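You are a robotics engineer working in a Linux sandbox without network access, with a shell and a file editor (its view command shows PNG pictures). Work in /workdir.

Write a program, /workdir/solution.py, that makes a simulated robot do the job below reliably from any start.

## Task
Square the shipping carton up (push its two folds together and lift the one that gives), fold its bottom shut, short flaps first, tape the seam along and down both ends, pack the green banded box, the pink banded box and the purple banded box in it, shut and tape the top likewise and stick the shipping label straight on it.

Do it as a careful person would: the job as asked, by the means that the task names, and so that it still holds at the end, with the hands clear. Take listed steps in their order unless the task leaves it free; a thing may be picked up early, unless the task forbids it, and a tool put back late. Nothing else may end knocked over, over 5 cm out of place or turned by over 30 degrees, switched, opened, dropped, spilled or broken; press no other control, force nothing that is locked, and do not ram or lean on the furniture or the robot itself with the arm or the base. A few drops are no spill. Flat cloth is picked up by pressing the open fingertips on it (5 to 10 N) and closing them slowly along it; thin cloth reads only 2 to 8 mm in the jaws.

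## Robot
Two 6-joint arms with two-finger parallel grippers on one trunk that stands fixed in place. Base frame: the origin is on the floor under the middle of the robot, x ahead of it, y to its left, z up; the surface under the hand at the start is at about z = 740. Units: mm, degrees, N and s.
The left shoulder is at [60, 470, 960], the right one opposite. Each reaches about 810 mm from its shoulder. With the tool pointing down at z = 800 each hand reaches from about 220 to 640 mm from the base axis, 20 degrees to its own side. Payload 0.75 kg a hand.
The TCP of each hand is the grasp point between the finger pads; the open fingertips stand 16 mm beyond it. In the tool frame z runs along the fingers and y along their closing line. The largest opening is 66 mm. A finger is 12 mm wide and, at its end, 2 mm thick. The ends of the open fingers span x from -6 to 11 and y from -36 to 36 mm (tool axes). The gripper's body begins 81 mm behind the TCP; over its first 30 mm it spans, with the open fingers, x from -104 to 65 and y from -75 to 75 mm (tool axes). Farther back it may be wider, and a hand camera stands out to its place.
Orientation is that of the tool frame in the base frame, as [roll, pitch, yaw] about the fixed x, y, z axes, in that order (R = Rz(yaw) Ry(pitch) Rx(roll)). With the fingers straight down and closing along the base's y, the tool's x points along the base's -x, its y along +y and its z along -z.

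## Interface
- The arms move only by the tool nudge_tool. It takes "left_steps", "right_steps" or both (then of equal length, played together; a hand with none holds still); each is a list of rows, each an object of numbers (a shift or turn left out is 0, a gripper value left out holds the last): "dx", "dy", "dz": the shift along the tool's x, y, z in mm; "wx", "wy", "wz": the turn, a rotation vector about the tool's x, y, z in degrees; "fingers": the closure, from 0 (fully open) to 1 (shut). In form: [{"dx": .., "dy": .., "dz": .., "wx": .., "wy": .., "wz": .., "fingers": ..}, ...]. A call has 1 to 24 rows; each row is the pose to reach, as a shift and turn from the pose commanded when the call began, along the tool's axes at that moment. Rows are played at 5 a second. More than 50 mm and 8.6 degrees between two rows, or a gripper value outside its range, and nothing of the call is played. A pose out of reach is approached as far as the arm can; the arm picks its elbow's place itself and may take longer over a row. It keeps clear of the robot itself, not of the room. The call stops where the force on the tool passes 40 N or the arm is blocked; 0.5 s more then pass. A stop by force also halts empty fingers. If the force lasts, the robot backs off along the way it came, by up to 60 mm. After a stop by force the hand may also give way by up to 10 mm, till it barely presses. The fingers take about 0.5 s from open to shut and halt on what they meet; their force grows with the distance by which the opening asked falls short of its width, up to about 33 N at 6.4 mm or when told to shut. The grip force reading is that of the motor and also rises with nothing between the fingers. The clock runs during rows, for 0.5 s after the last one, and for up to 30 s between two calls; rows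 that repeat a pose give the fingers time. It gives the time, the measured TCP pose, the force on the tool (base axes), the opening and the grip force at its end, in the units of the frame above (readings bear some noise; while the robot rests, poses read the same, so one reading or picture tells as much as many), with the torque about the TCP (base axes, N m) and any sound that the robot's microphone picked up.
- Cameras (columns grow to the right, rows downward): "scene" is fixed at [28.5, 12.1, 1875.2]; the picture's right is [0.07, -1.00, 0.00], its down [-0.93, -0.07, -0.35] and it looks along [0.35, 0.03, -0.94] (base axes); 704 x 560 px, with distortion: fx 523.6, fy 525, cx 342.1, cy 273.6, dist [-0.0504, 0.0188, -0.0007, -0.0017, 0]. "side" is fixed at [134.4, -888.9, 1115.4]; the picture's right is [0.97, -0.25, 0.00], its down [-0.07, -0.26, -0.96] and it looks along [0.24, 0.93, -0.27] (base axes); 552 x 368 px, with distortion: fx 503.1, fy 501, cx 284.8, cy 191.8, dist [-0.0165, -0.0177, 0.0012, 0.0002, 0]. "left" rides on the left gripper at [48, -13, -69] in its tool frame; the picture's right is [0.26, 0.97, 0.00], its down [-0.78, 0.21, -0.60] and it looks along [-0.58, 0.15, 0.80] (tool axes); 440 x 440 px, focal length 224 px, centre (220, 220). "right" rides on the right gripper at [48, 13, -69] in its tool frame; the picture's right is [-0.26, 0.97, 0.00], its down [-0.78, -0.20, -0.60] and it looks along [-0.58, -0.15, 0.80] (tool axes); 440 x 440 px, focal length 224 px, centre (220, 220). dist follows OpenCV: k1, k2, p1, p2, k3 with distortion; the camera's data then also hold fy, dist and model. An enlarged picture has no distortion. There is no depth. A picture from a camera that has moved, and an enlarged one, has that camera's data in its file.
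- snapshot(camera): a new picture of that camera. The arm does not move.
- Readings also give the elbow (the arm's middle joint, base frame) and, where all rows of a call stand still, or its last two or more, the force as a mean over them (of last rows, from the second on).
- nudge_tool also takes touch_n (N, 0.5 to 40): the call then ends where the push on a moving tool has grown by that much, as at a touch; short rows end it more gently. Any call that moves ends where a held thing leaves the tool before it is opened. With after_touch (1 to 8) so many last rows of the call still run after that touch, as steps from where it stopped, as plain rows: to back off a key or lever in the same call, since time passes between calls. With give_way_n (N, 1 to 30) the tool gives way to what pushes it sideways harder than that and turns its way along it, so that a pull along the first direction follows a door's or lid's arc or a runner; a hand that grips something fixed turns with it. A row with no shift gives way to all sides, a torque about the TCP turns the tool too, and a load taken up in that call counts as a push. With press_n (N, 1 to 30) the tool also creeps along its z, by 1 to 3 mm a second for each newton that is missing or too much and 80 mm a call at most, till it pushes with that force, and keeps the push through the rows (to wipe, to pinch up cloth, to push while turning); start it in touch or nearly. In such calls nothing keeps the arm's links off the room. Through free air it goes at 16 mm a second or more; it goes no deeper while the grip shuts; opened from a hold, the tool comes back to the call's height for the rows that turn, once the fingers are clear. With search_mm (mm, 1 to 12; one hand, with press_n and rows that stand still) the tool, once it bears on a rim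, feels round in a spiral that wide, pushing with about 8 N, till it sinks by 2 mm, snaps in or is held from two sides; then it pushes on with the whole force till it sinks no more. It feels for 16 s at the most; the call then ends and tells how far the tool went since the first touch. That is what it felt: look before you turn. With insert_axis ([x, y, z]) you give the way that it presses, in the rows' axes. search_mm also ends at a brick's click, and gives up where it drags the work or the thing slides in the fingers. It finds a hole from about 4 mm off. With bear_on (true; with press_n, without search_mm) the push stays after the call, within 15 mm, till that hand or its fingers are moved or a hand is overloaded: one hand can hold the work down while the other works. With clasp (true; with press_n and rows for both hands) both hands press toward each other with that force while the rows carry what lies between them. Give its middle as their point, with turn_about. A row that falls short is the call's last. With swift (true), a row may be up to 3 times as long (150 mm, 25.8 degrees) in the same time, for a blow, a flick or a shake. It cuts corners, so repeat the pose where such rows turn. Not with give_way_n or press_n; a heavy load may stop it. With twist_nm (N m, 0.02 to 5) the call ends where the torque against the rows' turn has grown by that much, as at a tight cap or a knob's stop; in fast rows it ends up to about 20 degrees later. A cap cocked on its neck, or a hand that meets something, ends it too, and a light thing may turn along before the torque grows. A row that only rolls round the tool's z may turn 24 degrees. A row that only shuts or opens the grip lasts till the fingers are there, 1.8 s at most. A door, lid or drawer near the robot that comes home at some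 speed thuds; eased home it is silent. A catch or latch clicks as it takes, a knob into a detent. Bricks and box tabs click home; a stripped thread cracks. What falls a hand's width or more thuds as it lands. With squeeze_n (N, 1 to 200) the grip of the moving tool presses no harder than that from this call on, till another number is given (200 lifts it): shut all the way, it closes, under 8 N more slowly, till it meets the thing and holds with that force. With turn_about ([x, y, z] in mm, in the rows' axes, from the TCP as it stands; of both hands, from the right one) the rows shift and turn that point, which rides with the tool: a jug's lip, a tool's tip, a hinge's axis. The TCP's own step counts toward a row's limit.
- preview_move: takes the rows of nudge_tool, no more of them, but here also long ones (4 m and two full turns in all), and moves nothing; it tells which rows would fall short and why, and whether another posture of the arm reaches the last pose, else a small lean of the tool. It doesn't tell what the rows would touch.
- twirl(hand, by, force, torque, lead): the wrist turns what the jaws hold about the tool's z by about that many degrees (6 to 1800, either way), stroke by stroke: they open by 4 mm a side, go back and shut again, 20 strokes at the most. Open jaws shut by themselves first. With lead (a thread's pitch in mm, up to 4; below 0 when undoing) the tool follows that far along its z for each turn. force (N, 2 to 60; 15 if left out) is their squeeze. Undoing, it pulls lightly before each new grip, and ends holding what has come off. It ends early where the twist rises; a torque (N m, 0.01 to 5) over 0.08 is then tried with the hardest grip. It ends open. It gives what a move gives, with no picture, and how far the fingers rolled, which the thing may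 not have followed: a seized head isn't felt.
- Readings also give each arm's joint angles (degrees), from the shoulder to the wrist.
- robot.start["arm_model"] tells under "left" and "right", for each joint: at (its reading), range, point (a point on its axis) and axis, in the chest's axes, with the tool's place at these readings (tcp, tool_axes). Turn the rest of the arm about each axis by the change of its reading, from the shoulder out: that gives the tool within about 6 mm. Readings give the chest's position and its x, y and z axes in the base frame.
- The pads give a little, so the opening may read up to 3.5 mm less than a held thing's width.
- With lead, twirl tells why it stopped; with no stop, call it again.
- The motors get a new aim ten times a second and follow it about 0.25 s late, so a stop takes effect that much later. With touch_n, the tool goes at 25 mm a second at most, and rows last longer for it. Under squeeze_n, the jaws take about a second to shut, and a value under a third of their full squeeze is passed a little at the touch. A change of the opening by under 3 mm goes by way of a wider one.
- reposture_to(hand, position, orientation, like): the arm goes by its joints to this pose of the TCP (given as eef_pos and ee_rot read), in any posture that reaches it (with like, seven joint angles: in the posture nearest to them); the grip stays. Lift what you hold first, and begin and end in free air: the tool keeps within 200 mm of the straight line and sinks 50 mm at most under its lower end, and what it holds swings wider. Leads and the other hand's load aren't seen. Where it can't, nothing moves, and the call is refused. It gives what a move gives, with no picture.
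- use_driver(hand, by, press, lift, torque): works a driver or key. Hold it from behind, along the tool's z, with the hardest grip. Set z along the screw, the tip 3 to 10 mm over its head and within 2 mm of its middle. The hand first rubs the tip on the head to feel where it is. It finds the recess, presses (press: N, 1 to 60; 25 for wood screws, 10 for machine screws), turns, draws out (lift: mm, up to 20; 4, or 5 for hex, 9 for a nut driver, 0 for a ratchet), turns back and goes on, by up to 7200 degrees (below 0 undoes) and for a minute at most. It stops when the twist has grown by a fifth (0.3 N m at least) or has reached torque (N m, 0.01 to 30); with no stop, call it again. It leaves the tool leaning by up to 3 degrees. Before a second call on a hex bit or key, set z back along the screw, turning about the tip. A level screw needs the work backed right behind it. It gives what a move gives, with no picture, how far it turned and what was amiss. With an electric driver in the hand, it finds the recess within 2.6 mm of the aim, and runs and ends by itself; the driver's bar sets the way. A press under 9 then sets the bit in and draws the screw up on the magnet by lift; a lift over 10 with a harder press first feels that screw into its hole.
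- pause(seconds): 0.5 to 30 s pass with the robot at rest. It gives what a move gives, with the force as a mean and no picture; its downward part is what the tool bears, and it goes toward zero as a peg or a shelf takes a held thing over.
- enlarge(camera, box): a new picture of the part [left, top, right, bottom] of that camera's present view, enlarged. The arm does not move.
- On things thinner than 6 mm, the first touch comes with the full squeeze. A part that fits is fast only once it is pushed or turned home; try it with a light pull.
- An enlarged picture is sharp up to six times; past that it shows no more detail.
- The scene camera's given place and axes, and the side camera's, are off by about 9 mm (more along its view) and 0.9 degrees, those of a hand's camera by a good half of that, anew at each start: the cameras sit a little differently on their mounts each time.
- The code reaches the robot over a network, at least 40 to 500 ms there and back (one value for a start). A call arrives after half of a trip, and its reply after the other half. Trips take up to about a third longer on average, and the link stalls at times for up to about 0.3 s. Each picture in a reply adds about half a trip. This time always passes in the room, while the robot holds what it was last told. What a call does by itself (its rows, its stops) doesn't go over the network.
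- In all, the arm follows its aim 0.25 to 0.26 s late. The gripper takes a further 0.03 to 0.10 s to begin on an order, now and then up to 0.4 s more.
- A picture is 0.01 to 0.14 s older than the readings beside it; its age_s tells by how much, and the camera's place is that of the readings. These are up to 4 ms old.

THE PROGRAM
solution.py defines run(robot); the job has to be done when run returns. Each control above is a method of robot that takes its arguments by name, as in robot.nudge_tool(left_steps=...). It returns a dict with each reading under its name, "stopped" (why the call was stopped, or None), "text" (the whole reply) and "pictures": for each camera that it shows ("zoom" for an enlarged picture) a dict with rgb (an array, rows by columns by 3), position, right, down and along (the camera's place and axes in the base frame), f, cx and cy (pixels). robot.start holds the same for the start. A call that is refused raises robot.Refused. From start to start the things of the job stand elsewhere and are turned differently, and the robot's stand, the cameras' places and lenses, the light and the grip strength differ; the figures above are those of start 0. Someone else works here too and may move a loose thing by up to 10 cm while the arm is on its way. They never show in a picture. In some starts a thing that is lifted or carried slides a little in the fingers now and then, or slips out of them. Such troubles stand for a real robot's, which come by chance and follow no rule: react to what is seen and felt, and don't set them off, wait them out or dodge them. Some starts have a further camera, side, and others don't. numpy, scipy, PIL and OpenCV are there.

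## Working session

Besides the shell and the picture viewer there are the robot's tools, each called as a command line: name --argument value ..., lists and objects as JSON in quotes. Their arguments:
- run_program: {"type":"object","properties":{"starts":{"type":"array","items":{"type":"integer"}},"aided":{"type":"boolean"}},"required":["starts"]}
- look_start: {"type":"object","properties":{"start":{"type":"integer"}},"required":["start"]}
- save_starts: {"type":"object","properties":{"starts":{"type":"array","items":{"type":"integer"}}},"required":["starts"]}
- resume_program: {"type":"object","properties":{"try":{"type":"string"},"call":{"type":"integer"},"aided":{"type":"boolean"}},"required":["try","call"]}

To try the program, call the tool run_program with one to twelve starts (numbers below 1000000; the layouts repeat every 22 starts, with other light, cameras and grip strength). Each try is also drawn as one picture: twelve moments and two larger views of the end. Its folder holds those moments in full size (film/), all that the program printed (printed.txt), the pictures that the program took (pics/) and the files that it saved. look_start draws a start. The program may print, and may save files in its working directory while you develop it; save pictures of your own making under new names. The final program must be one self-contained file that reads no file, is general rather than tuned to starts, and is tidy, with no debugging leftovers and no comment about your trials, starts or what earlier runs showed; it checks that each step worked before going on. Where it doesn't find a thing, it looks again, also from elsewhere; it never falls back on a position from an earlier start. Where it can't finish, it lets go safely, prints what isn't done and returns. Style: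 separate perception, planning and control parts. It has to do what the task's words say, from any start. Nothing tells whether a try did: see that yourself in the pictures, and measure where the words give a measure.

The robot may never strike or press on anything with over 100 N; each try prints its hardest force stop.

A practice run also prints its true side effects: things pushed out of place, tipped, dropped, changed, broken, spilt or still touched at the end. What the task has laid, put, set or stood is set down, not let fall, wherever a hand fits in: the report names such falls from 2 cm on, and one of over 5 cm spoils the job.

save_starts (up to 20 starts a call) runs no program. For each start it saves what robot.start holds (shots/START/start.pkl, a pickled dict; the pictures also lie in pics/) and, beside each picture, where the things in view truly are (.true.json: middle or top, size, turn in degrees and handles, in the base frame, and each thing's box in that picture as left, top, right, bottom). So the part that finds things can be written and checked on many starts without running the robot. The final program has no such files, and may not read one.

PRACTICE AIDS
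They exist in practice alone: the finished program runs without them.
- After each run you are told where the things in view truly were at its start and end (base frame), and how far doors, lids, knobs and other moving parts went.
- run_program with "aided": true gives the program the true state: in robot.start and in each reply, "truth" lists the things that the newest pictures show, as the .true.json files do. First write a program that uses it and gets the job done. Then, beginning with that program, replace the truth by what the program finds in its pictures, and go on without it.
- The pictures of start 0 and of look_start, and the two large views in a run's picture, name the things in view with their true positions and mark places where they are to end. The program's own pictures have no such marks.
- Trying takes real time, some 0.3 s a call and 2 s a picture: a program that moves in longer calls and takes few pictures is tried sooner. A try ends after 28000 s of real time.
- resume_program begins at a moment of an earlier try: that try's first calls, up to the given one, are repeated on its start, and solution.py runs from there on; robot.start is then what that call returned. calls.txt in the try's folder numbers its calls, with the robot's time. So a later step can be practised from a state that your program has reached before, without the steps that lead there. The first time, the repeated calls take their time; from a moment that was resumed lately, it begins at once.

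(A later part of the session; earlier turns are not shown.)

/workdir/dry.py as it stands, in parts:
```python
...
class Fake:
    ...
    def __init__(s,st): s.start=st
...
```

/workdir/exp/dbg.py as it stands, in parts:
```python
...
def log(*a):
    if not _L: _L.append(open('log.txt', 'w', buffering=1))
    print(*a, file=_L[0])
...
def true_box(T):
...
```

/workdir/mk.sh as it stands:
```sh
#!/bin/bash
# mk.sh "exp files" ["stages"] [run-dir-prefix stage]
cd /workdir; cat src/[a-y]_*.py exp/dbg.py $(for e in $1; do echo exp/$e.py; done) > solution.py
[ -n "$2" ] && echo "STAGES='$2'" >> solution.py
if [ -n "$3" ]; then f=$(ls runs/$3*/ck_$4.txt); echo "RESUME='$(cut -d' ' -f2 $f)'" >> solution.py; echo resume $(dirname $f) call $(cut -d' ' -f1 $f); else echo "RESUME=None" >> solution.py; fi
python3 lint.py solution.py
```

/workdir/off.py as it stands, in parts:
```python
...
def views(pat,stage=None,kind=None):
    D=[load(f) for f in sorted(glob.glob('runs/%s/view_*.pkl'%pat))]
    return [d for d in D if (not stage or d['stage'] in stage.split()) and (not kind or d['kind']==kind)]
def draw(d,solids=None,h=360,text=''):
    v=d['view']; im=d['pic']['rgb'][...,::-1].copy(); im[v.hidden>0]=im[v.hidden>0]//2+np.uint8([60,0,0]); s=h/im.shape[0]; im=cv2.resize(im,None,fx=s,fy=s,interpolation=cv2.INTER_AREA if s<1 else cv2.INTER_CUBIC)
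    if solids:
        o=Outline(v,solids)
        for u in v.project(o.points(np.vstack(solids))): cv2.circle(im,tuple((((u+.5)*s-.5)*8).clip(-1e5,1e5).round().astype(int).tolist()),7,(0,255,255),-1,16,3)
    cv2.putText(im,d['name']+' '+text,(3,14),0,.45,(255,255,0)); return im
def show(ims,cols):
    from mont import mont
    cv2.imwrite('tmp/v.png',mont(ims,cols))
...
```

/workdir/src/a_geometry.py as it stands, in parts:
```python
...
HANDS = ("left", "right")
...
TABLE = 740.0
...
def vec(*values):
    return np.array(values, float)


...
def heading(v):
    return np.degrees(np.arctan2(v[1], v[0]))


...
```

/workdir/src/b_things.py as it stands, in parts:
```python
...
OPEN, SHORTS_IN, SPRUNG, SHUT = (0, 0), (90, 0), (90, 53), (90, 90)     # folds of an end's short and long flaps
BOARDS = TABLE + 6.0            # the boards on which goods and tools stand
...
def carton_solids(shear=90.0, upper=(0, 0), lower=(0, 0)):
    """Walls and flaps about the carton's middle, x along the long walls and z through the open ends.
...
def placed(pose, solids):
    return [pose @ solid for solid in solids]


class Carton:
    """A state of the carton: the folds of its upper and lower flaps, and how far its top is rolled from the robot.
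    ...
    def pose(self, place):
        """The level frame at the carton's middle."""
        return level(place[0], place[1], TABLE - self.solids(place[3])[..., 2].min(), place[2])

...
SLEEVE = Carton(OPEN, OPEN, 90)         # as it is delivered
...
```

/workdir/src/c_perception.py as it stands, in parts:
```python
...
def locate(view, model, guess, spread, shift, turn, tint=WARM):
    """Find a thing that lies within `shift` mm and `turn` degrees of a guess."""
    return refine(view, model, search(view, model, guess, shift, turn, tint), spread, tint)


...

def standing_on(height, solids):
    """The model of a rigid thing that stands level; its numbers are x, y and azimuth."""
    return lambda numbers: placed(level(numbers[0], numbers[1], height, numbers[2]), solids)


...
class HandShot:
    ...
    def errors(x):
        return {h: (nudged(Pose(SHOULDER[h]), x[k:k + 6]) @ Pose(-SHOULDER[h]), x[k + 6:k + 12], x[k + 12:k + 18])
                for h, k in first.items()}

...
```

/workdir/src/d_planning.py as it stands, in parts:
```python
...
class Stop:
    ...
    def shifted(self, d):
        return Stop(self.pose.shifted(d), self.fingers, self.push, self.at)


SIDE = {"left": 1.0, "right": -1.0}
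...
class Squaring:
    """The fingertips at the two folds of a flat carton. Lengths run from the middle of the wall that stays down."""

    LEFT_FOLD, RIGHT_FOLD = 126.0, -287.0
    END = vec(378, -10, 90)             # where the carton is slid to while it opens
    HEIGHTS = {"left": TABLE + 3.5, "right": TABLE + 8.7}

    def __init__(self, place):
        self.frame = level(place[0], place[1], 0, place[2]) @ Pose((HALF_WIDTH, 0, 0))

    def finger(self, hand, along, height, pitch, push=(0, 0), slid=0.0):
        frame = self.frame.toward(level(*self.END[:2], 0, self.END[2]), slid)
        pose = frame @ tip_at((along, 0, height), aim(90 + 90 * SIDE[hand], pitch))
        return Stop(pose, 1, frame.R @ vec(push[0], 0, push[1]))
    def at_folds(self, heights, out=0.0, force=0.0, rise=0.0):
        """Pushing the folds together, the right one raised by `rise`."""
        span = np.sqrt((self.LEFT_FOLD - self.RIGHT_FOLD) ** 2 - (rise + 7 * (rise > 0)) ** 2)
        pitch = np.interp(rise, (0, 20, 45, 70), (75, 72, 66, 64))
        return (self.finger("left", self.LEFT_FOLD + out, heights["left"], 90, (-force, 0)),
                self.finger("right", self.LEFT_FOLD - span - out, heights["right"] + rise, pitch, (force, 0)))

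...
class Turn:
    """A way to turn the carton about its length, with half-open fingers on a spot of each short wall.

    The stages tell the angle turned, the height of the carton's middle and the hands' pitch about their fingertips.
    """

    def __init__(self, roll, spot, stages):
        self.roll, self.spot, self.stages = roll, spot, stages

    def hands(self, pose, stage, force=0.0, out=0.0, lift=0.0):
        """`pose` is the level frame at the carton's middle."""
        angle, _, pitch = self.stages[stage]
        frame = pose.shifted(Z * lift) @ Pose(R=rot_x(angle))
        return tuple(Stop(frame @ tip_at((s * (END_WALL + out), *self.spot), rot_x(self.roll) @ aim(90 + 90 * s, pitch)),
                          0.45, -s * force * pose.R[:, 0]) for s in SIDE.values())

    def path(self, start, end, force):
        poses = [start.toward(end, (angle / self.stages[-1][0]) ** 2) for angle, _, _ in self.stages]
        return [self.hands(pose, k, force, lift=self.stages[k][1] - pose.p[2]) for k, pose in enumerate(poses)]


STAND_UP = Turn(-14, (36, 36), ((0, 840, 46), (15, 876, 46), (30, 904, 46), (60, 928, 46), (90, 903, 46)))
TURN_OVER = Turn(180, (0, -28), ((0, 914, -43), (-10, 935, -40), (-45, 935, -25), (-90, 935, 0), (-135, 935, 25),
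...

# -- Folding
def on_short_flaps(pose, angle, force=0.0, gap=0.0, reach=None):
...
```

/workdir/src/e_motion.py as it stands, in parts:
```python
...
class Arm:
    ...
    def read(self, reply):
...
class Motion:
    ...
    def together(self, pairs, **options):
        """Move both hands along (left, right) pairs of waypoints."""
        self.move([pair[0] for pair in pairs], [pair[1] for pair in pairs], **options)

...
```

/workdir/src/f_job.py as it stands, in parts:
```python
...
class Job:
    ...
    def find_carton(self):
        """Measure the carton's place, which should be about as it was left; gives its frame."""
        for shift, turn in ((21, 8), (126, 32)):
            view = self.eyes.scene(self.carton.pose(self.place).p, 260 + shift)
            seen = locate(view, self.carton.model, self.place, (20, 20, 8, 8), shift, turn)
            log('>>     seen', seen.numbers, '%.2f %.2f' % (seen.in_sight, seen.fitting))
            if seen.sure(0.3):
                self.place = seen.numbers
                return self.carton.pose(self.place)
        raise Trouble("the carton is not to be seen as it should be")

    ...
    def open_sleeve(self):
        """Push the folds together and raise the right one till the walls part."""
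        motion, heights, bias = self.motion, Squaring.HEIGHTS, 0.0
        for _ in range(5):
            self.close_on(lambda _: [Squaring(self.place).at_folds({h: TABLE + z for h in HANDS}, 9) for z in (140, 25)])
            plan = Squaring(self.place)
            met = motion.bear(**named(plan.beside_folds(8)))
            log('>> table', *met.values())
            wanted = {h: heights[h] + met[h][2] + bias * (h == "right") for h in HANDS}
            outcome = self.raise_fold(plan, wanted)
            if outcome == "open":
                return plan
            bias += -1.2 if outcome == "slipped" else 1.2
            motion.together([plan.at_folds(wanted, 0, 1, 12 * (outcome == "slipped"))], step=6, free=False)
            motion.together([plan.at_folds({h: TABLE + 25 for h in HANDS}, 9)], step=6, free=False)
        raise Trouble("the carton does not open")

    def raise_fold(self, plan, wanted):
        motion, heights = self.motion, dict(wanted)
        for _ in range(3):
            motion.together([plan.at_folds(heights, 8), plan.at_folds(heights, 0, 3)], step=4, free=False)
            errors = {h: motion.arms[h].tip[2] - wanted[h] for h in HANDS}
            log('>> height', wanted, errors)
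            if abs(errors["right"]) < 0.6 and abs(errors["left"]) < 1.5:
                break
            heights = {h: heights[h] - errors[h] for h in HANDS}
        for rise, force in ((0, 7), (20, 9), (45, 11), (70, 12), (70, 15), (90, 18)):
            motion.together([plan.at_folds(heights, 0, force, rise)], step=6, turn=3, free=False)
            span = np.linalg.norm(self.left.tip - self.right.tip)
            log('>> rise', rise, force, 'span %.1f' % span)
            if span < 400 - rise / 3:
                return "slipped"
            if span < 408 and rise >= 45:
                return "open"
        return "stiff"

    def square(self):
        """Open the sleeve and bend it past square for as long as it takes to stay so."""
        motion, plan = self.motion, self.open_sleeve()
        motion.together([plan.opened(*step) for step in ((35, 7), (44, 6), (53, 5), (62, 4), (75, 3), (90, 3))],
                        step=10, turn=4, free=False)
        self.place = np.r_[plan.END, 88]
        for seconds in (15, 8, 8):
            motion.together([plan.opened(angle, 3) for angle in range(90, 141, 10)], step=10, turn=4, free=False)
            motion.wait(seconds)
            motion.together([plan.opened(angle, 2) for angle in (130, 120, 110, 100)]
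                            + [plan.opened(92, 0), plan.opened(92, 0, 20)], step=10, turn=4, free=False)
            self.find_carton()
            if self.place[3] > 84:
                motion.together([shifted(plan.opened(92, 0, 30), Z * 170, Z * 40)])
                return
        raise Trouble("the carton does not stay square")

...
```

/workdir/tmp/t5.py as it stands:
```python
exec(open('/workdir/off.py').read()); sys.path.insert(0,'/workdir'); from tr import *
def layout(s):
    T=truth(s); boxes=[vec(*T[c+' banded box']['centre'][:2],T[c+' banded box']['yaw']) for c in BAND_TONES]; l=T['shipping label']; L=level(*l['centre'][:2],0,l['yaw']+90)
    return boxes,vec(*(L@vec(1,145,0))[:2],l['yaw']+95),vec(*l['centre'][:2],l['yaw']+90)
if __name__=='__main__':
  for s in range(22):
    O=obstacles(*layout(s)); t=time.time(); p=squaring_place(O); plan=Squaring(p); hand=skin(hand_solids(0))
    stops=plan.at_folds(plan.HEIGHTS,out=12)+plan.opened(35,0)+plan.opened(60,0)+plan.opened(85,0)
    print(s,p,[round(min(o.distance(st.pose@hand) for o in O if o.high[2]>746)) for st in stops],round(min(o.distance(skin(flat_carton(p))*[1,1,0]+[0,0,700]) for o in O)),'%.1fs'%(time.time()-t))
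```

```bash
cd /workdir; cat > lg.sh <<'EOF'
#!/bin/bash
# lg.sh run-glob [from-pattern] [to-pattern] [all] : key lines (or all) of runs' logs
for d in runs/$1; do echo "-- $d"; sed -n "/${2:-====}/,/${3:-XXXX}/p" $d/log.txt | grep "${4:->>}" | sed 's/^>> *//; s/ q .*//; s/ w6[56]\..//; s/np.float64//g; s/\(\.[0-9]\)[0-9]\{3,\}/\1/g; s/  */ /g' | cut -c1-170; done
EOF
./lg.sh '054_*' | grep -v seen
```

```text
-- runs/054_start0
==== calibrate #0 t0
#2 true [387.9 59. 746.7] az 126.9 up [80 60 0] th 2 
#3 true [387.9 59. 746.7] az 126.9 up [80 60 0] th 2 
cal [394.6 57. 126.7] 0.92 ('l', array([ 1.6, 0.1, -0.1]), array([-0.3, -0.3, -0.2, 2.2, -1.5, -2.4])) ('r', array([-1.3, -0.6, -0.5]), array([ 0.1, 0. , -0. , -0.5, -2. 
==== survey #38 t77
#40 true [387.9 58.9 746.7] az 126.9 up [80 60 0] th 2 
#41 true [387.9 58.9 746.7] az 126.9 up [80 60 0] th 2 
==== lay_out #42 t99
target [378. 55. 84.]
#43 true [387.9 59. 746.7] az 126.9 up [80 60 0] th 2 
#44 true [387.9 59. 746.7] az 126.9 up [80 60 0] th 2 
#46 true [387.8 58.9 746.7] az 126.9 up [80 60 0] th 2 
met [0. 0. 0.2] [ 0. 0. -1.1]
#56 true [373.8 53.8 746.7] az 88.2 up [100 -3 0] th 2 
#57 true [373.8 53.8 746.7] az 88.2 up [100 -3 0] th 2 
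#59 true [373.8 53.8 746.7] az 88.2 up [100 -3 0] th 2 
met [0. 0. 3.3] [ 0. 0. -2.1]
#71 true [372.6 56.3 746.7] az 84.9 up [100 -9 0] th 2 
==== square #71 t138
#72 true [372.6 56.3 746.7] az 84.9 up [100 -9 0] th 2 
#74 true [372.6 56.3 746.8] az 84.9 up [100 -9 0] th 2 
table [0. 0. 1.] [ 0. 0. -1.6]
height {'left': (744.5), 'right': (747.1)} {'left': (1.0), 'right': (0.9)}
height {'left': (744.5), 'right': (747.1)} {'left': (0.3), 'right': (0.9)}
height {'left': (744.5), 'right': (747.1)} {'left': (0.1), 'right': (-0.6)}
rise 0 7 span 409.6
rise 20 9 span 409.4
rise 45 11 span 409.4
rise 70 12 span 409.3
rise 70 15 span 409.1
rise 90 18 span 385.0
#95 true [377.3 -12.8 825.4] az 89.6 up [100 -1 0] th 81 
==== stand #96 t200
#97 true [376.8 -13.7 825. ] az 89.3 up [100 -1 0] th 81 
#99 true [376.8 -13.7 825. ] az 89.3 up [100 -1 0] th 81 
==== fold_bottom_shorts #107 t223
#108 true [450.5 26.1 888.2] az 122.3 up [ 0 0 -100] th 68 
#109 true [450.5 26.1 888.2] az 122.3 up [ 0 0 -100] th 68 
#111 true [450.4 26.1 888.1] az 122.3 up [ 0 0 -100] th 68 
TROUBLE the right arm cannot reach [511. -41. 975.]
-- runs/054_start14
==== calibrate #0 t0
#2 true [377.8 30.3 746.9] az 89.9 up [100 0 0] th 2 
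#3 true [377.8 30.3 746.9] az 89.9 up [100 0 0] th 2 
cal [383.4 31.2 90.1] 1.00 ('l', array([ 1.4, 0.5, -2. ]), array([-0.2, -0.1, -0.5, 0.3, -0.3, -3.1])) ('r', array([-2.5, 1.9, 0.1]), array([ 0.4, 0.4, -0.3, -1.8, -1.8, 
==== survey #38 t75
#40 true [377.8 30.3 746.8] az 89.9 up [100 0 0] th 2 
#41 true [377.8 30.3 746.9] az 89.9 up [100 0 0] th 2 
==== lay_out #42 t94
target [358. 30. 90.]
#43 true [377.8 30.3 746.9] az 89.9 up [100 0 0] th 2 
#44 true [377.8 30.3 746.9] az 89.9 up [100 0 0] th 2 
#46 true [378. 30.4 746.7] az 90.0 up [100 0 0] th 2 
met [ 0. 0. -0.1] [ 0. 0. -1.3]
#56 true [358.2 29.8 746.7] az 90.2 up [100 0 0] th 2 
==== square #56 t111
#57 true [358.2 29.8 746.7] az 90.2 up [100 0 0] th 2 
#59 true [358.1 29.8 746.8] az 90.2 up [100 0 0] th 2 
table [ 0. 0. -2.3] [ 0. 0. -1.]
height {'left': (741.1), 'right': (747.6)} {'left': (0.1), 'right': (-0.9)}
height {'left': (741.1), 'right': (747.6)} {'left': (-0.0), 'right': (1.5)}
height {'left': (741.1), 'right': (747.6)} {'left': (-0.1), 'right': (-2.0)}
rise 0 7 span 409.9
rise 20 9 span 410.1
rise 45 11 span 410.3
rise 70 12 span 410.3
rise 70 15 span 397.8
#79 true [377.9 -13.2 825.5] az 89.9 up [100 0 0] th 82 
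==== stand #80 t169
#81 true [377.8 -15.2 825. ] az 89.8 up [100 0 0] th 80 
#83 true [377.8 -15.2 825. ] az 89.8 up [100 0 0] th 80 
==== fold_bottom_shorts #94 t195
#95 true [417. 41.5 822.5] az 107.2 up [96 30 0] th 73 
#96 true [417. 41.5 822.5] az 107.2 up [96 30 0] th 73 
-- runs/054_start20
==== calibrate #0 t0
#2 true [426.5 21.1 747.1] az 100.3 up [98 18 0] th 2 
#3 true [426.5 21.1 747.1] az 100.3 up [98 18 0] th 2 
cal [425.4 20.9 100. ] 0.98 ('l', array([-0.6, -1.1, 1.7]), array([ 0.3, -0. , 0.3, -1.3, -0. , -1. ])) ('r', array([1.1, 0.8, 1.4]), array([ 0.3, -0.1, 0.4, -1.4, 0.4, -
==== survey #38 t82
#40 true [426.4 21. 747.1] az 100.2 up [98 18 0] th 2 
#41 true [426.4 21.1 747.3] az 100.3 up [98 18 0] th 2 
==== lay_out #42 t103
target [418. 25. 108.]
#43 true [426.5 21.1 747.1] az 100.3 up [98 18 0] th 2 
#44 true [426.5 21.1 747.1] az 100.3 up [98 18 0] th 2 
#46 true [426.5 21.1 747.1] az 100.3 up [98 18 0] th 2 
met [0. 0. 0.4] [0. 0. 1.2]
#56 true [422.7 25.6 746.7] az 106.5 up [96 28 0] th 2 
==== square #56 t123
#57 true [422.7 25.6 746.7] az 106.5 up [96 28 0] th 2 
#59 true [422.6 25.6 746.7] az 106.5 up [96 28 0] th 2 
table [0. 0. 0.3] [0. 0. 5.9]
height {'left': (743.7), 'right': (754.5)} {'left': (1.2), 'right': (0.5)}
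rise 0 7 span 402.6
rise 20 9 span 370.9
#71 true [424.5 24.4 746.7] az 105.7 up [96 27 0] th 2 
#73 true [424.5 24.4 746.7] az 105.7 up [96 27 0] th 2 
table [0. 0. 0.2] [0. 0. 6.2]
height {'left': (743.6), 'right': (753.6)} {'left': (1.6), 'right': (0.7)}
height {'left': (743.6), 'right': (753.6)} {'left': (0.1), 'right': (1.6)}
height {'left': (743.6), 'right': (753.6)} {'left': (-0.3), 'right': (-0.9)}
rise 0 7 span 410.6
rise 20 9 span 372.7
#85 true [426.6 23.9 746.7] az 104.7 up [97 25 0] th 2 
#87 true [426.6 23.9 746.7] az 104.7 up [97 25 0] th 2 
table [0. 0. 0.1] [0. 0. 5.9]
height {'left': (743.6), 'right': (752.1)} {'left': (0.7), 'right': (0.6)}
height {'left': (743.6), 'right': (752.1)} {'left': (-0.0), 'right': (0.0)}
rise 0 7 span 410.5
rise 20 9 span 373.1
#98 true [428. 22.8 746.7] az 104.2 up [97 24 0] th 2 
#100 true [428. 22.8 746.7] az 104.2 up [97 24 0] th 2 
table [0. 0. 0.3] [0. 0. 6.2]
height {'left': (743.8), 'right': (751.3)} {'left': (1.3), 'right': (1.5)}
height {'left': (743.8), 'right': (751.3)} {'left': (0.7), 'right': (-0.1)}
rise 0 7 span 410.1
rise 20 9 span 373.3
#110 true [428.8 21.1 746.7] az 103.9 up [97 24 0] th 2 
#112 true [428.8 21.1 746.7] az 103.9 up [97 24 0] th 2 
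table [0. 0. 0.3] [0. 0. 5.9]
height {'left': (743.8), 'right': (749.8)} {'left': (1.2), 'right': (1.5)}
height {'left': (743.8), 'right': (749.8)} {'left': (0.1), 'right': (-0.1)}
rise 0 7 span 410.0
rise 20 9 span 410.1
rise 45 11 span 409.7
rise 70 12 span 410.3
rise 70 15 span 409.0
rise 90 18 span 384.4
#131 true [387.3 -13.2 825.5] az 91.3 up [100 2 0] th 81 
#137 true [374.1 -41.3 823.7] az 96.0 up [99 10 0] th 104 
#143 true [375.3 -6. 825.9] az 90.7 up [100 1 0] th 91 
TROUBLE the carton does not stay square
-- runs/054_start8
==== calibrate #0 t0
#2 true [396.2 26. 746.8] az 103.0 up [97 22 0] th 2 
#3 true [396.2 26. 746.8] az 103.0 up [97 22 0] th 2 
cal [395.7 32.9 103.5] 0.98 ('l', array([-4.9, 1.7, 0.9]), array([ 0. , 0.1, 0.4, -2.1, -0.3, -1.6])) ('r', array([ 3.9, -1.5, 0.4]), array([-1.4, -0.1, -0. , 7.2, 0.5, 0
==== survey #38 t76
#40 true [396.2 26. 746.8] az 103.0 up [97 23 0] th 2 
#41 true [396.1 26.1 746.8] az 103.0 up [97 23 0] th 2 
==== lay_out #42 t96
target [388. 40. 78.]
#43 true [396.2 26. 746.8] az 103.0 up [97 22 0] th 2 
#44 true [396.2 26. 746.8] az 103.0 up [97 22 0] th 2 
#46 true [396.2 26.1 746.8] az 103.0 up [97 23 0] th 2 
met [0. 0. 1.2] [0. 0. 0.1]
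#56 true [390. 34.5 746.8] az 79.5 up [ 98 -18 0] th 2 
==== square #56 t114
#57 true [390. 34.5 746.8] az 79.5 up [ 98 -18 0] th 2 
#59 true [390. 34.5 746.8] az 79.5 up [ 98 -18 0] th 2 
table [ 0. 0. -1.] [ 0. 0. -0.6]
height {'left': (742.4), 'right': (748.0)} {'left': (3.0), 'right': (-1.8)}
height {'left': (742.4), 'right': (748.0)} {'left': (1.5), 'right': (0.9)}
height {'left': (742.4), 'right': (748.0)} {'left': (-0.2), 'right': (1.0)}
rise 0 7 span 409.5
rise 20 9 span 409.3
rise 45 11 span 409.1
rise 70 12 span 409.3
rise 70 15 span 409.0
rise 90 18 span 387.2
#82 true [385. -18.5 825.4] az 88.3 up [100 -3 0] th 82 
==== stand #83 t178
#84 true [384.3 -19.5 825. ] az 88.0 up [100 -4 0] th 81 
#86 true [384.3 -19.5 825. ] az 88.0 up [100 -4 0] th 81 
==== fold_bottom_shorts #95 t202
#96 true [400.5 7.5 888.2] az 113.9 up [ 0 0 -100] th 66 
#97 true [400.5 7.5 888.2] az 113.9 up [ 0 0 -100] th 66 
```

```bash
cd /workdir && ./lg.sh '054_start14' '==== stand' '==== fold' '.' ; ./lg.sh '054_start20' '#131' XXX seen;  cat > tmp/t9.py <<'EOF'
exec(open('/workdir/off.py').read())
ims=[]
for d in views('054_*','square stand fold_bottom_shorts','scene'):
    K,th=true_box(d['T'])
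    if th<30: continue
    ims.append(draw(d,placed(K,carton_solids(th)),300))
show(ims[:16],4)
EOF
python3 tmp/t9.py
```

```text
-- runs/054_start14
==== stand #80 t169
#81 true [377.8 -15.2 825. ] az 89.8 up [100 0 0] th 80 
seen [382.9 -6. 89.9 86.9] 1.00 0.75
 #82 t172 l tip 347 164 972 err 1.5 -0.4 -0.4 r0.3 F 9 -5 0 w35.9
 #82 t172 r tip 347 -175 972 err -0.2 -1.7 -0.2 r0.1 F 9 4 0 w36.2
#83 true [377.8 -15.2 825. ] az 89.8 up [100 0 0] th 80 
seen [383. -6. 89.9 87. ] 1.00 0.74
 #84 t173 l tip 347 141 862 err 2.6 0.3 0.5 r0.6 F 2 0 3 w35.9
 #84 t173 r tip 347 -152 862 err 1.6 -3.1 -1.6 r0.6 F 2 0 4 w36.2
 #85 t174 l tip 347 141 862 err 0.8 -1.9 -0.2 r0.5 F 0 0 4 w35.9
 #85 t174 r tip 347 -152 862 err -0.1 0.4 -0.3 r0.1 F 7 4 -4 w36.2
 #86 t176 l tip 347 141 862 err 0.6 0.1 -2.0 r0.4 F 7 -4 -4 w35.9
 #87 t176 l tip 347 141 862 err 1.3 -0.5 -1.0 r0.4 F 8 -4 -6 w35.9
 #88 t179 l tip 347 119 862 err 4.2 0.7 1.9 r0.7 F -5 15 2 w35.9
 #88 t179 r tip 347 -130 862 err 3.2 -0.6 -0.8 r0.8 F -3 -14 2 w36.2
 #89 t184 l tip 417 142 944 err -6.1 -12.3 6.4 r1.4 F -13 7 3 w35.9
 #89 t184 r tip 417 -107 944 err -9.5 15.4 0.9 r1.2 F -15 -8 2 w35.9
 #90 t185 l tip 421 144 939 err -5.7 -12.6 6.4 r1.2 F -13 6 4 w35.9
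 #90 t185 r tip 421 -104 939 err -9.1 14.2 -0.4 r1.0 F -16 -10 2 w36.0
 #91 t188 l tip 421 144 921 err 2.9 1.6 0.8 r0.3 F 4 -1 2 w36.0
 #91 t188 r tip 421 -104 922 err -1.2 2.6 -7.1 r1.1 F 9 2 0 w35.8
 #92 t189 l tip 421 170 924 err 0.3 0.0 -2.6 r1.0 F 16 -6 -7 w35.7
 #92 t189 r tip 421 -130 924 err -2.5 4.2 -5.1 r1.0 F 18 7 -6 w36.1
 #93 t191 l tip 421 190 1054 err 0.7 -0.5 -4.1 r0.6 F 2 -1 -6 w35.7
 #93 t191 r tip 421 -150 1054 err 0.5 3.0 -3.7 r0.8 F 0 0 -5 w36.1
 #94 t195 l tip 320 320 1080 err -3.4 -0.4 2.2 r0.7 F 6 -2 5 w35.7
 #94 t195 r tip 320 -320 1080 err -3.7 -0.7 4.1 r1.7 F 6 2 6 w36.1
==== fold_bottom_shorts #94 t195
-- runs/054_start20
seen [386.5 -13.4 91. 81.6] 0.94 1.00
seen [370.8 -20.4 96. 79.6] 0.92 0.72
seen [375.1 7.1 90.5 81.3] 0.94 0.88
```

View /workdir/tmp/v.png

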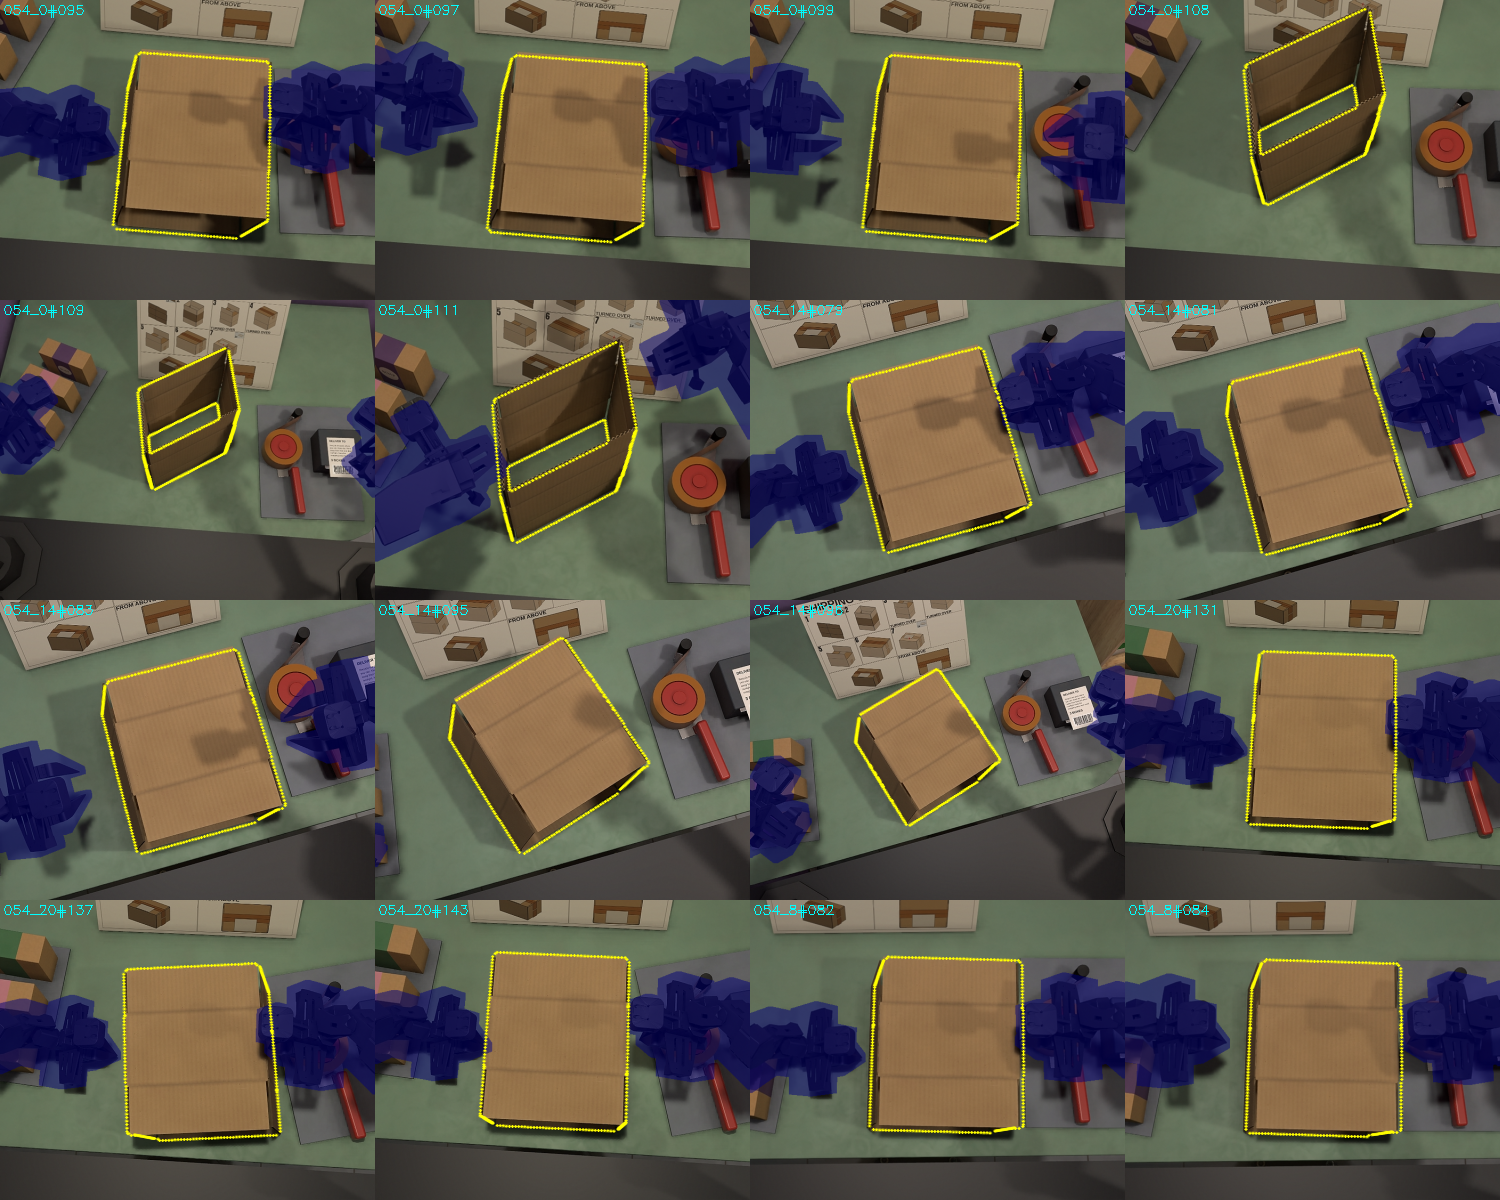

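```bash
cd /workdir && python3 - <<'EOF'
p='src/d_planning.py'; s=open(p).read()
s=s.replace('''    def __init__(self, roll, spot, stages):
        self.roll, self.spot, self.stages = roll, spot, stages
''','''    def __init__(self, roll, spot, fingers, stages):
        self.roll, self.spot, self.fingers, self.stages = roll, spot, fingers, stages
''').replace("0.45, -s * force * pose.R[:, 0]) for s in SIDE.values())","self.fingers, -s * force * pose.R[:, 0]) for s in SIDE.values())")
s=s.replace("with half-open fingers on a spot","with spread fingers on a spot")
a=s.index('STAND_UP = '); b=s.index('# -- Folding')
s=s[:a]+'''# The open sleeve shears at a touch, so the fingers that stand it up are spread across it as well as along it
STAND_UP = Turn(45, (20, 25), 0.1, ((0, 840, 45), (15, 876, 40), (30, 904, 25), (60, 928, -8), (90, 903, -30)))
TURN_OVER = Turn(180, (0, -28), 0.45, ((0, 914, -43), (-10, 935, -40), (-45, 935, -25), (-90, 935, 0), (-135, 935, 25),
                                       (-150, 935, 31), (-170, 870, 40), (-180, 826, 55)))


'''+s[b:]
s=s.replace('"right": TABLE + 8.7}','"right": TABLE + 8.3}')
open(p,'w').write(s)
p='src/c_perception.py'; s=open(p).read()
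s=s.replace('''def standing_on(''','''def locate_carton(view, carton, guess, shift, turn):
    """Find the carton; while none of its flaps is folded its shear may be far from the guess too."""
    floppy = carton.upper == carton.lower == OPEN and guess[3] > 45
    best = None
    for change in (0, -9, 9, -18, 18) if floppy else (0,):
        seen = locate(view, carton.model, guess + (0, 0, 0, change), (20, 20, 8, 8), shift, turn)
        if best is None or seen.fitting > best.fitting:
            best = seen
        if best.fitting > 0.96:
            break
    return best


def standing_on(''')
open(p,'w').write(s)
p='src/f_job.py'; s=open(p).read()
s=s.replace("locate(view, self.carton.model, self.place, (20, 20, 8, 8), shift, turn)","locate_carton(view, self.carton, self.place, shift, turn)")
s=s.replace('''            wanted = {h: heights[h] + met[h][2] + bias * (h == "right") for h in HANDS}
''','''            table = {h: met[h][2] - (BOARDS - TABLE) * (met[h][2] > 2.8) for h in HANDS}
            wanted = {h: heights[h] + table[h] + bias * (h == "right") for h in HANDS}
''')
s=s.replace('''            motion.together([plan.at_folds(heights, 8), plan.at_folds(heights, 0, 3)], step=4, free=False)
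''','''            motion.together([shifted(plan.at_folds(heights, 8), Z * 8, Z * 8), plan.at_folds(heights, 8),
                             plan.at_folds(heights, 0, 3)], step=4, free=False)
''').replace('abs(errors["right"]) < 0.6 and abs(errors["left"]) < 1.5','abs(errors["right"]) < 0.8 and abs(errors["left"]) < 1.5')
s=s.replace("(70, 15), (90, 18)):","(70, 15), (90, 18), (100, 20)):").replace("span < 408 and","span < 405 and")
s=s.replace("for seconds in (15, 8, 8):","for seconds in (19, 5, 5):").replace("self.place[3] > 84","self.place[3] > 80")
open(p,'w').write(s)
EOF
cat > tmp/t9.py <<'EOF'
exec(open('/workdir/off.py').read())
for d in views('054_*','square stand fold_bottom_shorts','scene'):
    K,th=true_box(d['T'])
    if th<30: continue
    st=abs(K.R[2,2])>.9; t=time.time(); tr=vec(*K.p[:2],heading(K.R[:,0]),180-th if st else th)
    s=locate_carton(d['view'],Carton(OPEN,OPEN) if st else SLEEVE,vec(tr[0]+8,tr[1]-10,tr[2]+3,88+20*st),21,8)
    print(d['name'],tr,s.numbers-tr,'%.2f %.2f %.1fs'%(s.in_sight,s.fitting,time.time()-t))
EOF
python3 tmp/t9.py; export OMP_NUM_THREADS=1 OPENBLAS_NUM_THREADS=1; N=5 python3 dry.py | grep -v lay_out
```

```text
054_0#095 [377.3 -12.8  89.6  81.2] [ 7.1 -2.9 -0.1  0.4] 0.92 1.00 0.2s
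054_0#097 [376.8 -13.7  89.3  80.6] [ 6.9 -2.8 -0.2  0.3] 0.95 1.00 0.2s
054_0#099 [376.8 -13.7  89.3  80.6] [ 7.  -2.9 -0.2  0.3] 1.00 1.00 0.2s
054_0#108 [450.5  26.1 122.3 111.7] [10.4 -3.6  0.   0.7] 1.00 0.72 0.6s
054_0#109 [450.5  26.1 122.3 111.7] [10.8 -3.6  0.1  0.9] 1.00 0.70 0.6s
054_0#111 [450.4  26.1 122.3 111.7] [10.4 -3.7  0.   0.7] 0.97 0.72 0.6s
054_14#079 [377.9 -13.2  89.9  82. ] [5.4 1.3 0.1 0.8] 0.94 0.99 0.2s
054_14#081 [377.8 -15.2  89.8  80.5] [5.4 1.4 0.1 0.9] 1.00 1.00 0.2s
054_14#083 [377.8 -15.2  89.8  80.5] [5.4 1.3 0.1 0.9] 1.00 0.99 0.2s
054_14#095 [417.   41.5 107.2  72.7] [5.2 1.9 0.1 1.2] 1.00 0.98 0.2s
054_14#096 [417.   41.5 107.2  72.7] [5.3 1.8 0.1 1.3] 1.00 0.97 0.2s
054_20#131 [387.3 -13.2  91.3  81.3] [-0.8 -0.2 -0.2  0.3] 0.94 1.00 0.1s
054_20#137 [374.1 -41.3  96.  103.5] [-0.7 -0.6 -0.1 -0.3] 0.90 1.00 0.4s
054_20#143 [375.3  -6.   90.7  90.8] [-0.7  0.1 -0.2 -0.2] 0.92 0.98 0.1s
054_8#082 [385.  -18.5  88.3  81.7] [0.1 5.9 0.4 0.4] 0.94 1.00 0.2s
054_8#084 [384.3 -19.5  88.   81. ] [0.2 5.9 0.4 0.3] 1.00 0.98 0.2s
054_8#086 [384.3 -19.5  88.   81. ] [0.2 5.9 0.4 0.3] 1.00 1.00 0.2s
054_8#096 [400.5   7.5 113.9 113.6] [1.  4.  1.1 1.1] 1.00 0.77 0.6s
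054_8#097 [400.5   7.5 113.9 113.6] [1.6 4.  0.6 1.3] 1.00 0.70 0.7s
start r slack n14 2@4 4@3 6@7 6@14 | 
square l obst-11 n3 -2@20 3@8 5@3 | met = motion.bear(**named(plan.beside_folds(8)))
square l obst-13 n2 0@2 3@5 | met = motion.bear(**named(plan.beside_folds(8)))
square r obst-2 n7 -7@2 -7@20 -6@13 -5@6 | met = motion.bear(**named(plan.beside_folds(8)))
square r obst-4 n8 1@20 4@2 4@3 4@5 | outcome = self.raise_fold(plan, wanted)
square r obst-6 n2 2@20 4@17 | outcome = self.raise_fold(plan, wanted)
square r obst-7 n7 0@17 0@20 4@2 4@3 | met = motion.bear(**named(plan.beside_folds(8)))
```

```bash
cd /workdir && ./mk.sh ""
```

```text
(no output)
```

run_program --starts '[2,11,14]' --aided true

```text
start 2: the program ran to its end; ended at 297 s after 121 calls; force stops 0; side effects: none; picture: runs/055_start2/film.png
truly, at the start (base frame, mm): shipping carton middle [350.0, 129.0, 742.0], turned -85.0 degrees; green banded box middle [384.0, 347.0, 800.0], turned -16.0 degrees; shipping carton inside top [292.0, 124.0, 826.0], turned -85.0 degrees; pink banded box middle [408.0, 444.0, 800.0], turned -14.0 degrees; purple banded box middle [432.0, 541.0, 800.0], turned -12.0 degrees; shipping label middle [402.0, -398.0, 821.0], turned -96.0 degrees; label feeder middle [427.0, -401.0, 783.0], turned -96.0 degrees; goods board middle [408.0, 444.0, 743.0], turned -14.0 degrees; tape gun board middle [424.0, -330.0, 743.0], turned -96.0 degrees; red tape gun middle [416.0, -256.0, 775.0], turned -1.0 degrees; shipping carton left top flap middle [449.0, 176.0, 749.0], turned to 0.0 degrees (shut 90.0, open 0.0); shipping carton left wall middle [347.0, 167.0, 749.0], turned to 2.0 degrees (shut 90.0, open 0.0); shipping carton front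 top flap middle [456.0, 139.0, 742.0], turned to 0.0 degrees (shut 90.0, open 0.0); shipping carton left bottom flap middle [245.0, 158.0, 749.0], turned to 0.0 degrees (shut 90.0, open 0.0)
truly, at the end (base frame, mm): shipping carton middle [298.0, -48.0, 888.0], turned -53.0 degrees; green banded box middle [384.0, 347.0, 800.0], turned -16.0 degrees; shipping carton inside top [365.0, 3.0, 947.0], turned -53.0 degrees; pink banded box middle [408.0, 444.0, 800.0], turned -14.0 degrees; purple banded box middle [432.0, 541.0, 800.0], turned -12.0 degrees; shipping label middle [402.0, -398.0, 821.0], turned -96.0 degrees; shipping carton left bottom flap middle [318.0, 63.0, 944.0], turned to 96.0 degrees (shut 90.0, open 0.0); shipping carton left wall middle [295.0, 98.0, 888.0], turned to 87.6 degrees (shut 90.0, open 0.0); shipping carton front bottom flap middle [325.0, -28.0, 978.0], turned to 53.4 degrees (shut 90.0, open 0.0); shipping carton right bottom flap middle [417.0, -63.0, 944.0], turned to 95.8 degrees (shut 90.0, open 0.0); shipping carton back bottom flap middle [433.0, 45.0, 994.0], turned to 6.8 degrees (shut 90.0, open 0.0); shipping carton right wall middle [440.0, -98.0, 888.0], turned to 87.6 degrees (shut 90.0, open 0.0); label feeder middle [427.0, -400.0, 783.0], turned -96.0 degrees; red tape gun middle [416.0, -256.0, 775.0], turned -1.0 degrees; shipping carton back wall middle [437.0, 48.0, 888.0], turned to 92.4 degrees (shut 90.0, open 0.0); tape gun board middle [424.0, -330.0, 743.0], turned -96.0 degrees
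truly, parts that move: shipping carton left top flap turns from 90 (shut) to 0 (open) degrees: 0 at the start, 0 to 0 on the way, -0 at the end; shipping carton left wall turns from 90 (shut) to 0 (open) degrees: 2 at the start, 2 to 135 on the way, 87.6 at the end; shipping carton front top flap turns from 90 (shut) to 0 (open) degrees: 0 at the start, 0 to 3.1 on the way, 1.4 at the end; shipping carton left bottom flap turns from 90 (shut) to 0 (open) degrees: 0 at the start, 0 to 157.1 on the way, 96 at the end; shipping carton front bottom flap turns from 90 (shut) to 0 (open) degrees: 0 at the start, 0 to 90.4 on the way, 53.4 at the end; shipping carton right bottom flap turns from 90 (shut) to 0 (open) degrees: -0 at the start, -0 to 156.9 on the way, 95.8 at the end; shipping carton back wall turns from 90 (shut) to 0 (open) degrees: 178 at the start, 45 to 178 on the way, 92.4 at the end; shipping carton back top flap turns from 90 (shut) to 0 (open) degrees: 0 at the start, -0.6 to 2.1 on the way, -0.4 at the end
TROUBLE in over the carton is not to be seen as it should be

start 11: the program ran to its end; ended at 252 s after 107 calls; force stops 0; side effects: none; picture: runs/055_start11/film.png
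truly, at the start (base frame, mm): shipping carton middle [438.0, 74.0, 742.0], turned -87.0 degrees; green banded box middle [592.0, 386.0, 800.0], turned 57.0 degrees; shipping carton inside top [379.0, 71.0, 826.0], turned -87.0 degrees; pink banded box middle [506.0, 438.0, 800.0], turned 59.0 degrees; purple banded box middle [420.0, 489.0, 800.0], turned 61.0 degrees; shipping label middle [413.0, -422.0, 821.0], turned -88.0 degrees; shipping carton back bottom flap middle [340.0, -97.0, 752.0], turned to 0.0 degrees (shut 90.0, open 0.0); shipping carton front bottom flap middle [331.0, 68.0, 742.0], turned to 0.0 degrees (shut 90.0, open 0.0); shipping carton left bottom flap middle [333.0, 106.0, 749.0], turned to 0.0 degrees (shut 90.0, open 0.0); shipping carton right bottom flap middle [346.0, -134.0, 745.0], turned to 0.0 degrees (shut 90.0, open 0.0); shipping carton back wall middle [447.0, -91.0, 752.0], turned to 178.0 degrees (shut 90.0, open 0.0); shipping carton left wall middle [435.0, 111.0, 749.0], turned to 2.0 degrees (shut 90.0, open 0.0); goods board middle [506.0, 438.0, 743.0], turned 59.0 degrees; shipping carton back top flap middle [553.0, -85.0, 752.0], turned to 0.0 degrees (shut 90.0, open 0.0); shipping carton front top flap middle [544.0, 80.0, 742.0], turned to 0.0 degrees (shut 90.0, open 0.0); shipping carton left top flap middle [538.0, 117.0, 749.0], turned to 0.0 degrees (shut 90.0, open 0.0)
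truly, at the end (base frame, mm): shipping carton middle [319.0, -10.0, 888.0], turned -68.0 degrees; green banded box middle [592.0, 386.0, 800.0], turned 57.0 degrees; shipping carton inside top [398.0, 21.0, 947.0], turned -68.0 degrees; pink banded box middle [506.0, 438.0, 800.0], turned 59.0 degrees; purple banded box middle [420.0, 489.0, 800.0], turned 61.0 degrees; shipping label middle [413.0, -422.0, 821.0], turned -88.0 degrees; shipping carton left bottom flap middle [368.0, 92.0, 942.0], turned to 98.5 degrees (shut 90.0, open 0.0); shipping carton left wall middle [354.0, 132.0, 888.0], turned to 87.6 degrees (shut 90.0, open 0.0); shipping carton right bottom flap middle [430.0, -56.0, 943.0], turned to 98.0 degrees (shut 90.0, open 0.0); shipping carton front bottom flap middle [319.0, -10.0, 995.0], turned to -1.4 degrees (shut 90.0, open 0.0); shipping carton right wall middle [444.0, -95.0, 888.0], turned to 87.6 degrees (shut 90.0, open 0.0); shipping carton back bottom flap middle [480.0, 47.0, 995.0], turned to -1.4 degrees (shut 90.0, open 0.0); red tape gun middle [407.0, -280.0, 775.0], turned 7.0 degrees; label feeder middle [439.0, -421.0, 783.0], turned -88.0 degrees; shipping carton left top flap middle [354.0, 132.0, 785.0], turned to 0.0 degrees (shut 90.0, open 0.0); tape gun board middle [426.0, -352.0, 743.0], turned -88.0 degrees
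truly, parts that move: shipping carton back bottom flap turns from 90 (shut) to 0 (open) degrees: 0 at the start, -1.5 to 0 on the way, -1.4 at the end; shipping carton front bottom flap turns from 90 (shut) to 0 (open) degrees: 0 at the start, -1.4 to 0.1 on the way, -1.4 at the end; shipping carton left bottom flap turns from 90 (shut) to 0 (open) degrees: 0 at the start, 0 to 157.8 on the way, 98.5 at the end; shipping carton right bottom flap turns from 90 (shut) to 0 (open) degrees: 0 at the start, 0 to 148.8 on the way, 98 at the end; shipping carton back wall turns from 90 (shut) to 0 (open) degrees: 178 at the start, 45 to 178 on the way, 92.4 at the end; shipping carton left wall turns from 90 (shut) to 0 (open) degrees: 2 at the start, 2 to 135 on the way, 87.6 at the end; shipping carton back top flap turns from 90 (shut) to 0 (open) degrees: 0 at the start, 0 to 1.4 on the way, 0.5 at the end; shipping carton front top flap turns from 90 (shut) to 0 (open) degrees: 0 at the start, 0 to 1.3 on the way, 1.2 at the end
TROUBLE in fold_bottom_longs the carton is not to be seen as it should be

start 14: the program ran to its end; ended at 282 s after 118 calls; force stops 0; side effects: none; picture: runs/055_start14/film.png
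truly, at the start (base frame, mm): shipping carton middle [378.0, 113.0, 742.0], turned -90.0 degrees; green banded box middle [517.0, 448.0, 800.0], turned 81.0 degrees; shipping carton inside top [319.0, 113.0, 826.0], turned -90.0 degrees; pink banded box middle [418.0, 461.0, 800.0], turned 83.0 degrees; purple banded box middle [319.0, 473.0, 800.0], turned 85.0 degrees; shipping label middle [413.0, -417.0, 821.0], turned -90.0 degrees; shipping carton back bottom flap middle [271.0, -52.0, 751.0], turned to 0.0 degrees (shut 90.0, open 0.0); shipping carton back wall middle [378.0, -52.0, 751.0], turned to 178.0 degrees (shut 90.0, open 0.0); shipping carton right bottom flap middle [275.0, -90.0, 745.0], turned to -0.0 degrees (shut 90.0, open 0.0); shipping carton front bottom flap middle [271.0, 113.0, 742.0], turned to 0.0 degrees (shut 90.0, open 0.0); goods board middle [418.0, 461.0, 743.0], turned 83.0 degrees; shipping carton left bottom flap middle [275.0, 151.0, 749.0], turned to 0.0 degrees (shut 90.0, open 0.0); shipping carton right wall middle [378.0, -90.0, 745.0], turned to 2.0 degrees (shut 90.0, open 0.0); shipping carton left wall middle [378.0, 150.0, 749.0], turned to 2.0 degrees (shut 90.0, open 0.0); shipping carton back top flap middle [485.0, -52.0, 751.0], turned to 0.0 degrees (shut 90.0, open 0.0); shipping carton front top flap middle [485.0, 113.0, 742.0], turned to 0.0 degrees (shut 90.0, open 0.0)
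truly, at the end (base frame, mm): shipping carton middle [300.0, -35.0, 888.0], turned -57.0 degrees; green banded box middle [517.0, 448.0, 800.0], turned 81.0 degrees; shipping carton inside top [371.0, 11.0, 947.0], turned -57.0 degrees; pink banded box middle [418.0, 461.0, 800.0], turned 83.0 degrees; purple banded box middle [319.0, 473.0, 800.0], turned 85.0 degrees; shipping label middle [413.0, -417.0, 821.0], turned -90.0 degrees; shipping carton left bottom flap middle [327.0, 75.0, 945.0], turned to 95.7 degrees (shut 90.0, open 0.0); shipping carton left wall middle [306.0, 110.0, 888.0], turned to 87.7 degrees (shut 90.0, open 0.0); shipping carton back bottom flap middle [441.0, 50.0, 994.0], turned to 5.9 degrees (shut 90.0, open 0.0); shipping carton right bottom flap middle [418.0, -57.0, 947.0], turned to 92.3 degrees (shut 90.0, open 0.0); shipping carton front bottom flap middle [329.0, -17.0, 978.0], turned to 53.4 degrees (shut 90.0, open 0.0); shipping carton right wall middle [440.0, -93.0, 888.0], turned to 87.7 degrees (shut 90.0, open 0.0); red tape gun middle [411.0, -275.0, 775.0], turned 5.0 degrees; label feeder middle [439.0, -417.0, 783.0], turned -90.0 degrees; shipping carton back wall middle [445.0, 52.0, 888.0], turned to 92.3 degrees (shut 90.0, open 0.0); tape gun board middle [428.0, -347.0, 743.0], turned -90.0 degrees
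truly, parts that move: shipping carton back bottom flap turns from 90 (shut) to 0 (open) degrees: 0 at the start, 0 to 6.1 on the way, 5.9 at the end; shipping carton back wall turns from 90 (shut) to 0 (open) degrees: 178 at the start, 45 to 178 on the way, 92.3 at the end; shipping carton right bottom flap turns from 90 (shut) to 0 (open) degrees: -0 at the start, -0 to 151.4 on the way, 92.3 at the end; shipping carton front bottom flap turns from 90 (shut) to 0 (open) degrees: 0 at the start, 0 to 90.4 on the way, 53.4 at the end; shipping carton left bottom flap turns from 90 (shut) to 0 (open) degrees: 0 at the start, 0 to 157 on the way, 95.7 at the end; shipping carton right wall turns from 90 (shut) to 0 (open) degrees: 2 at the start, 2 to 135 on the way, 87.7 at the end; shipping carton left wall turns from 90 (shut) to 0 (open) degrees: 2 at the start, 2 to 135 on the way, 87.7 at the end; shipping carton back top flap turns from 90 (shut) to 0 (open) degrees: 0 at the start, -0.5 to 1.5 on the way, -0.4 at the end
TROUBLE in over the carton is not to be seen as it should be
```

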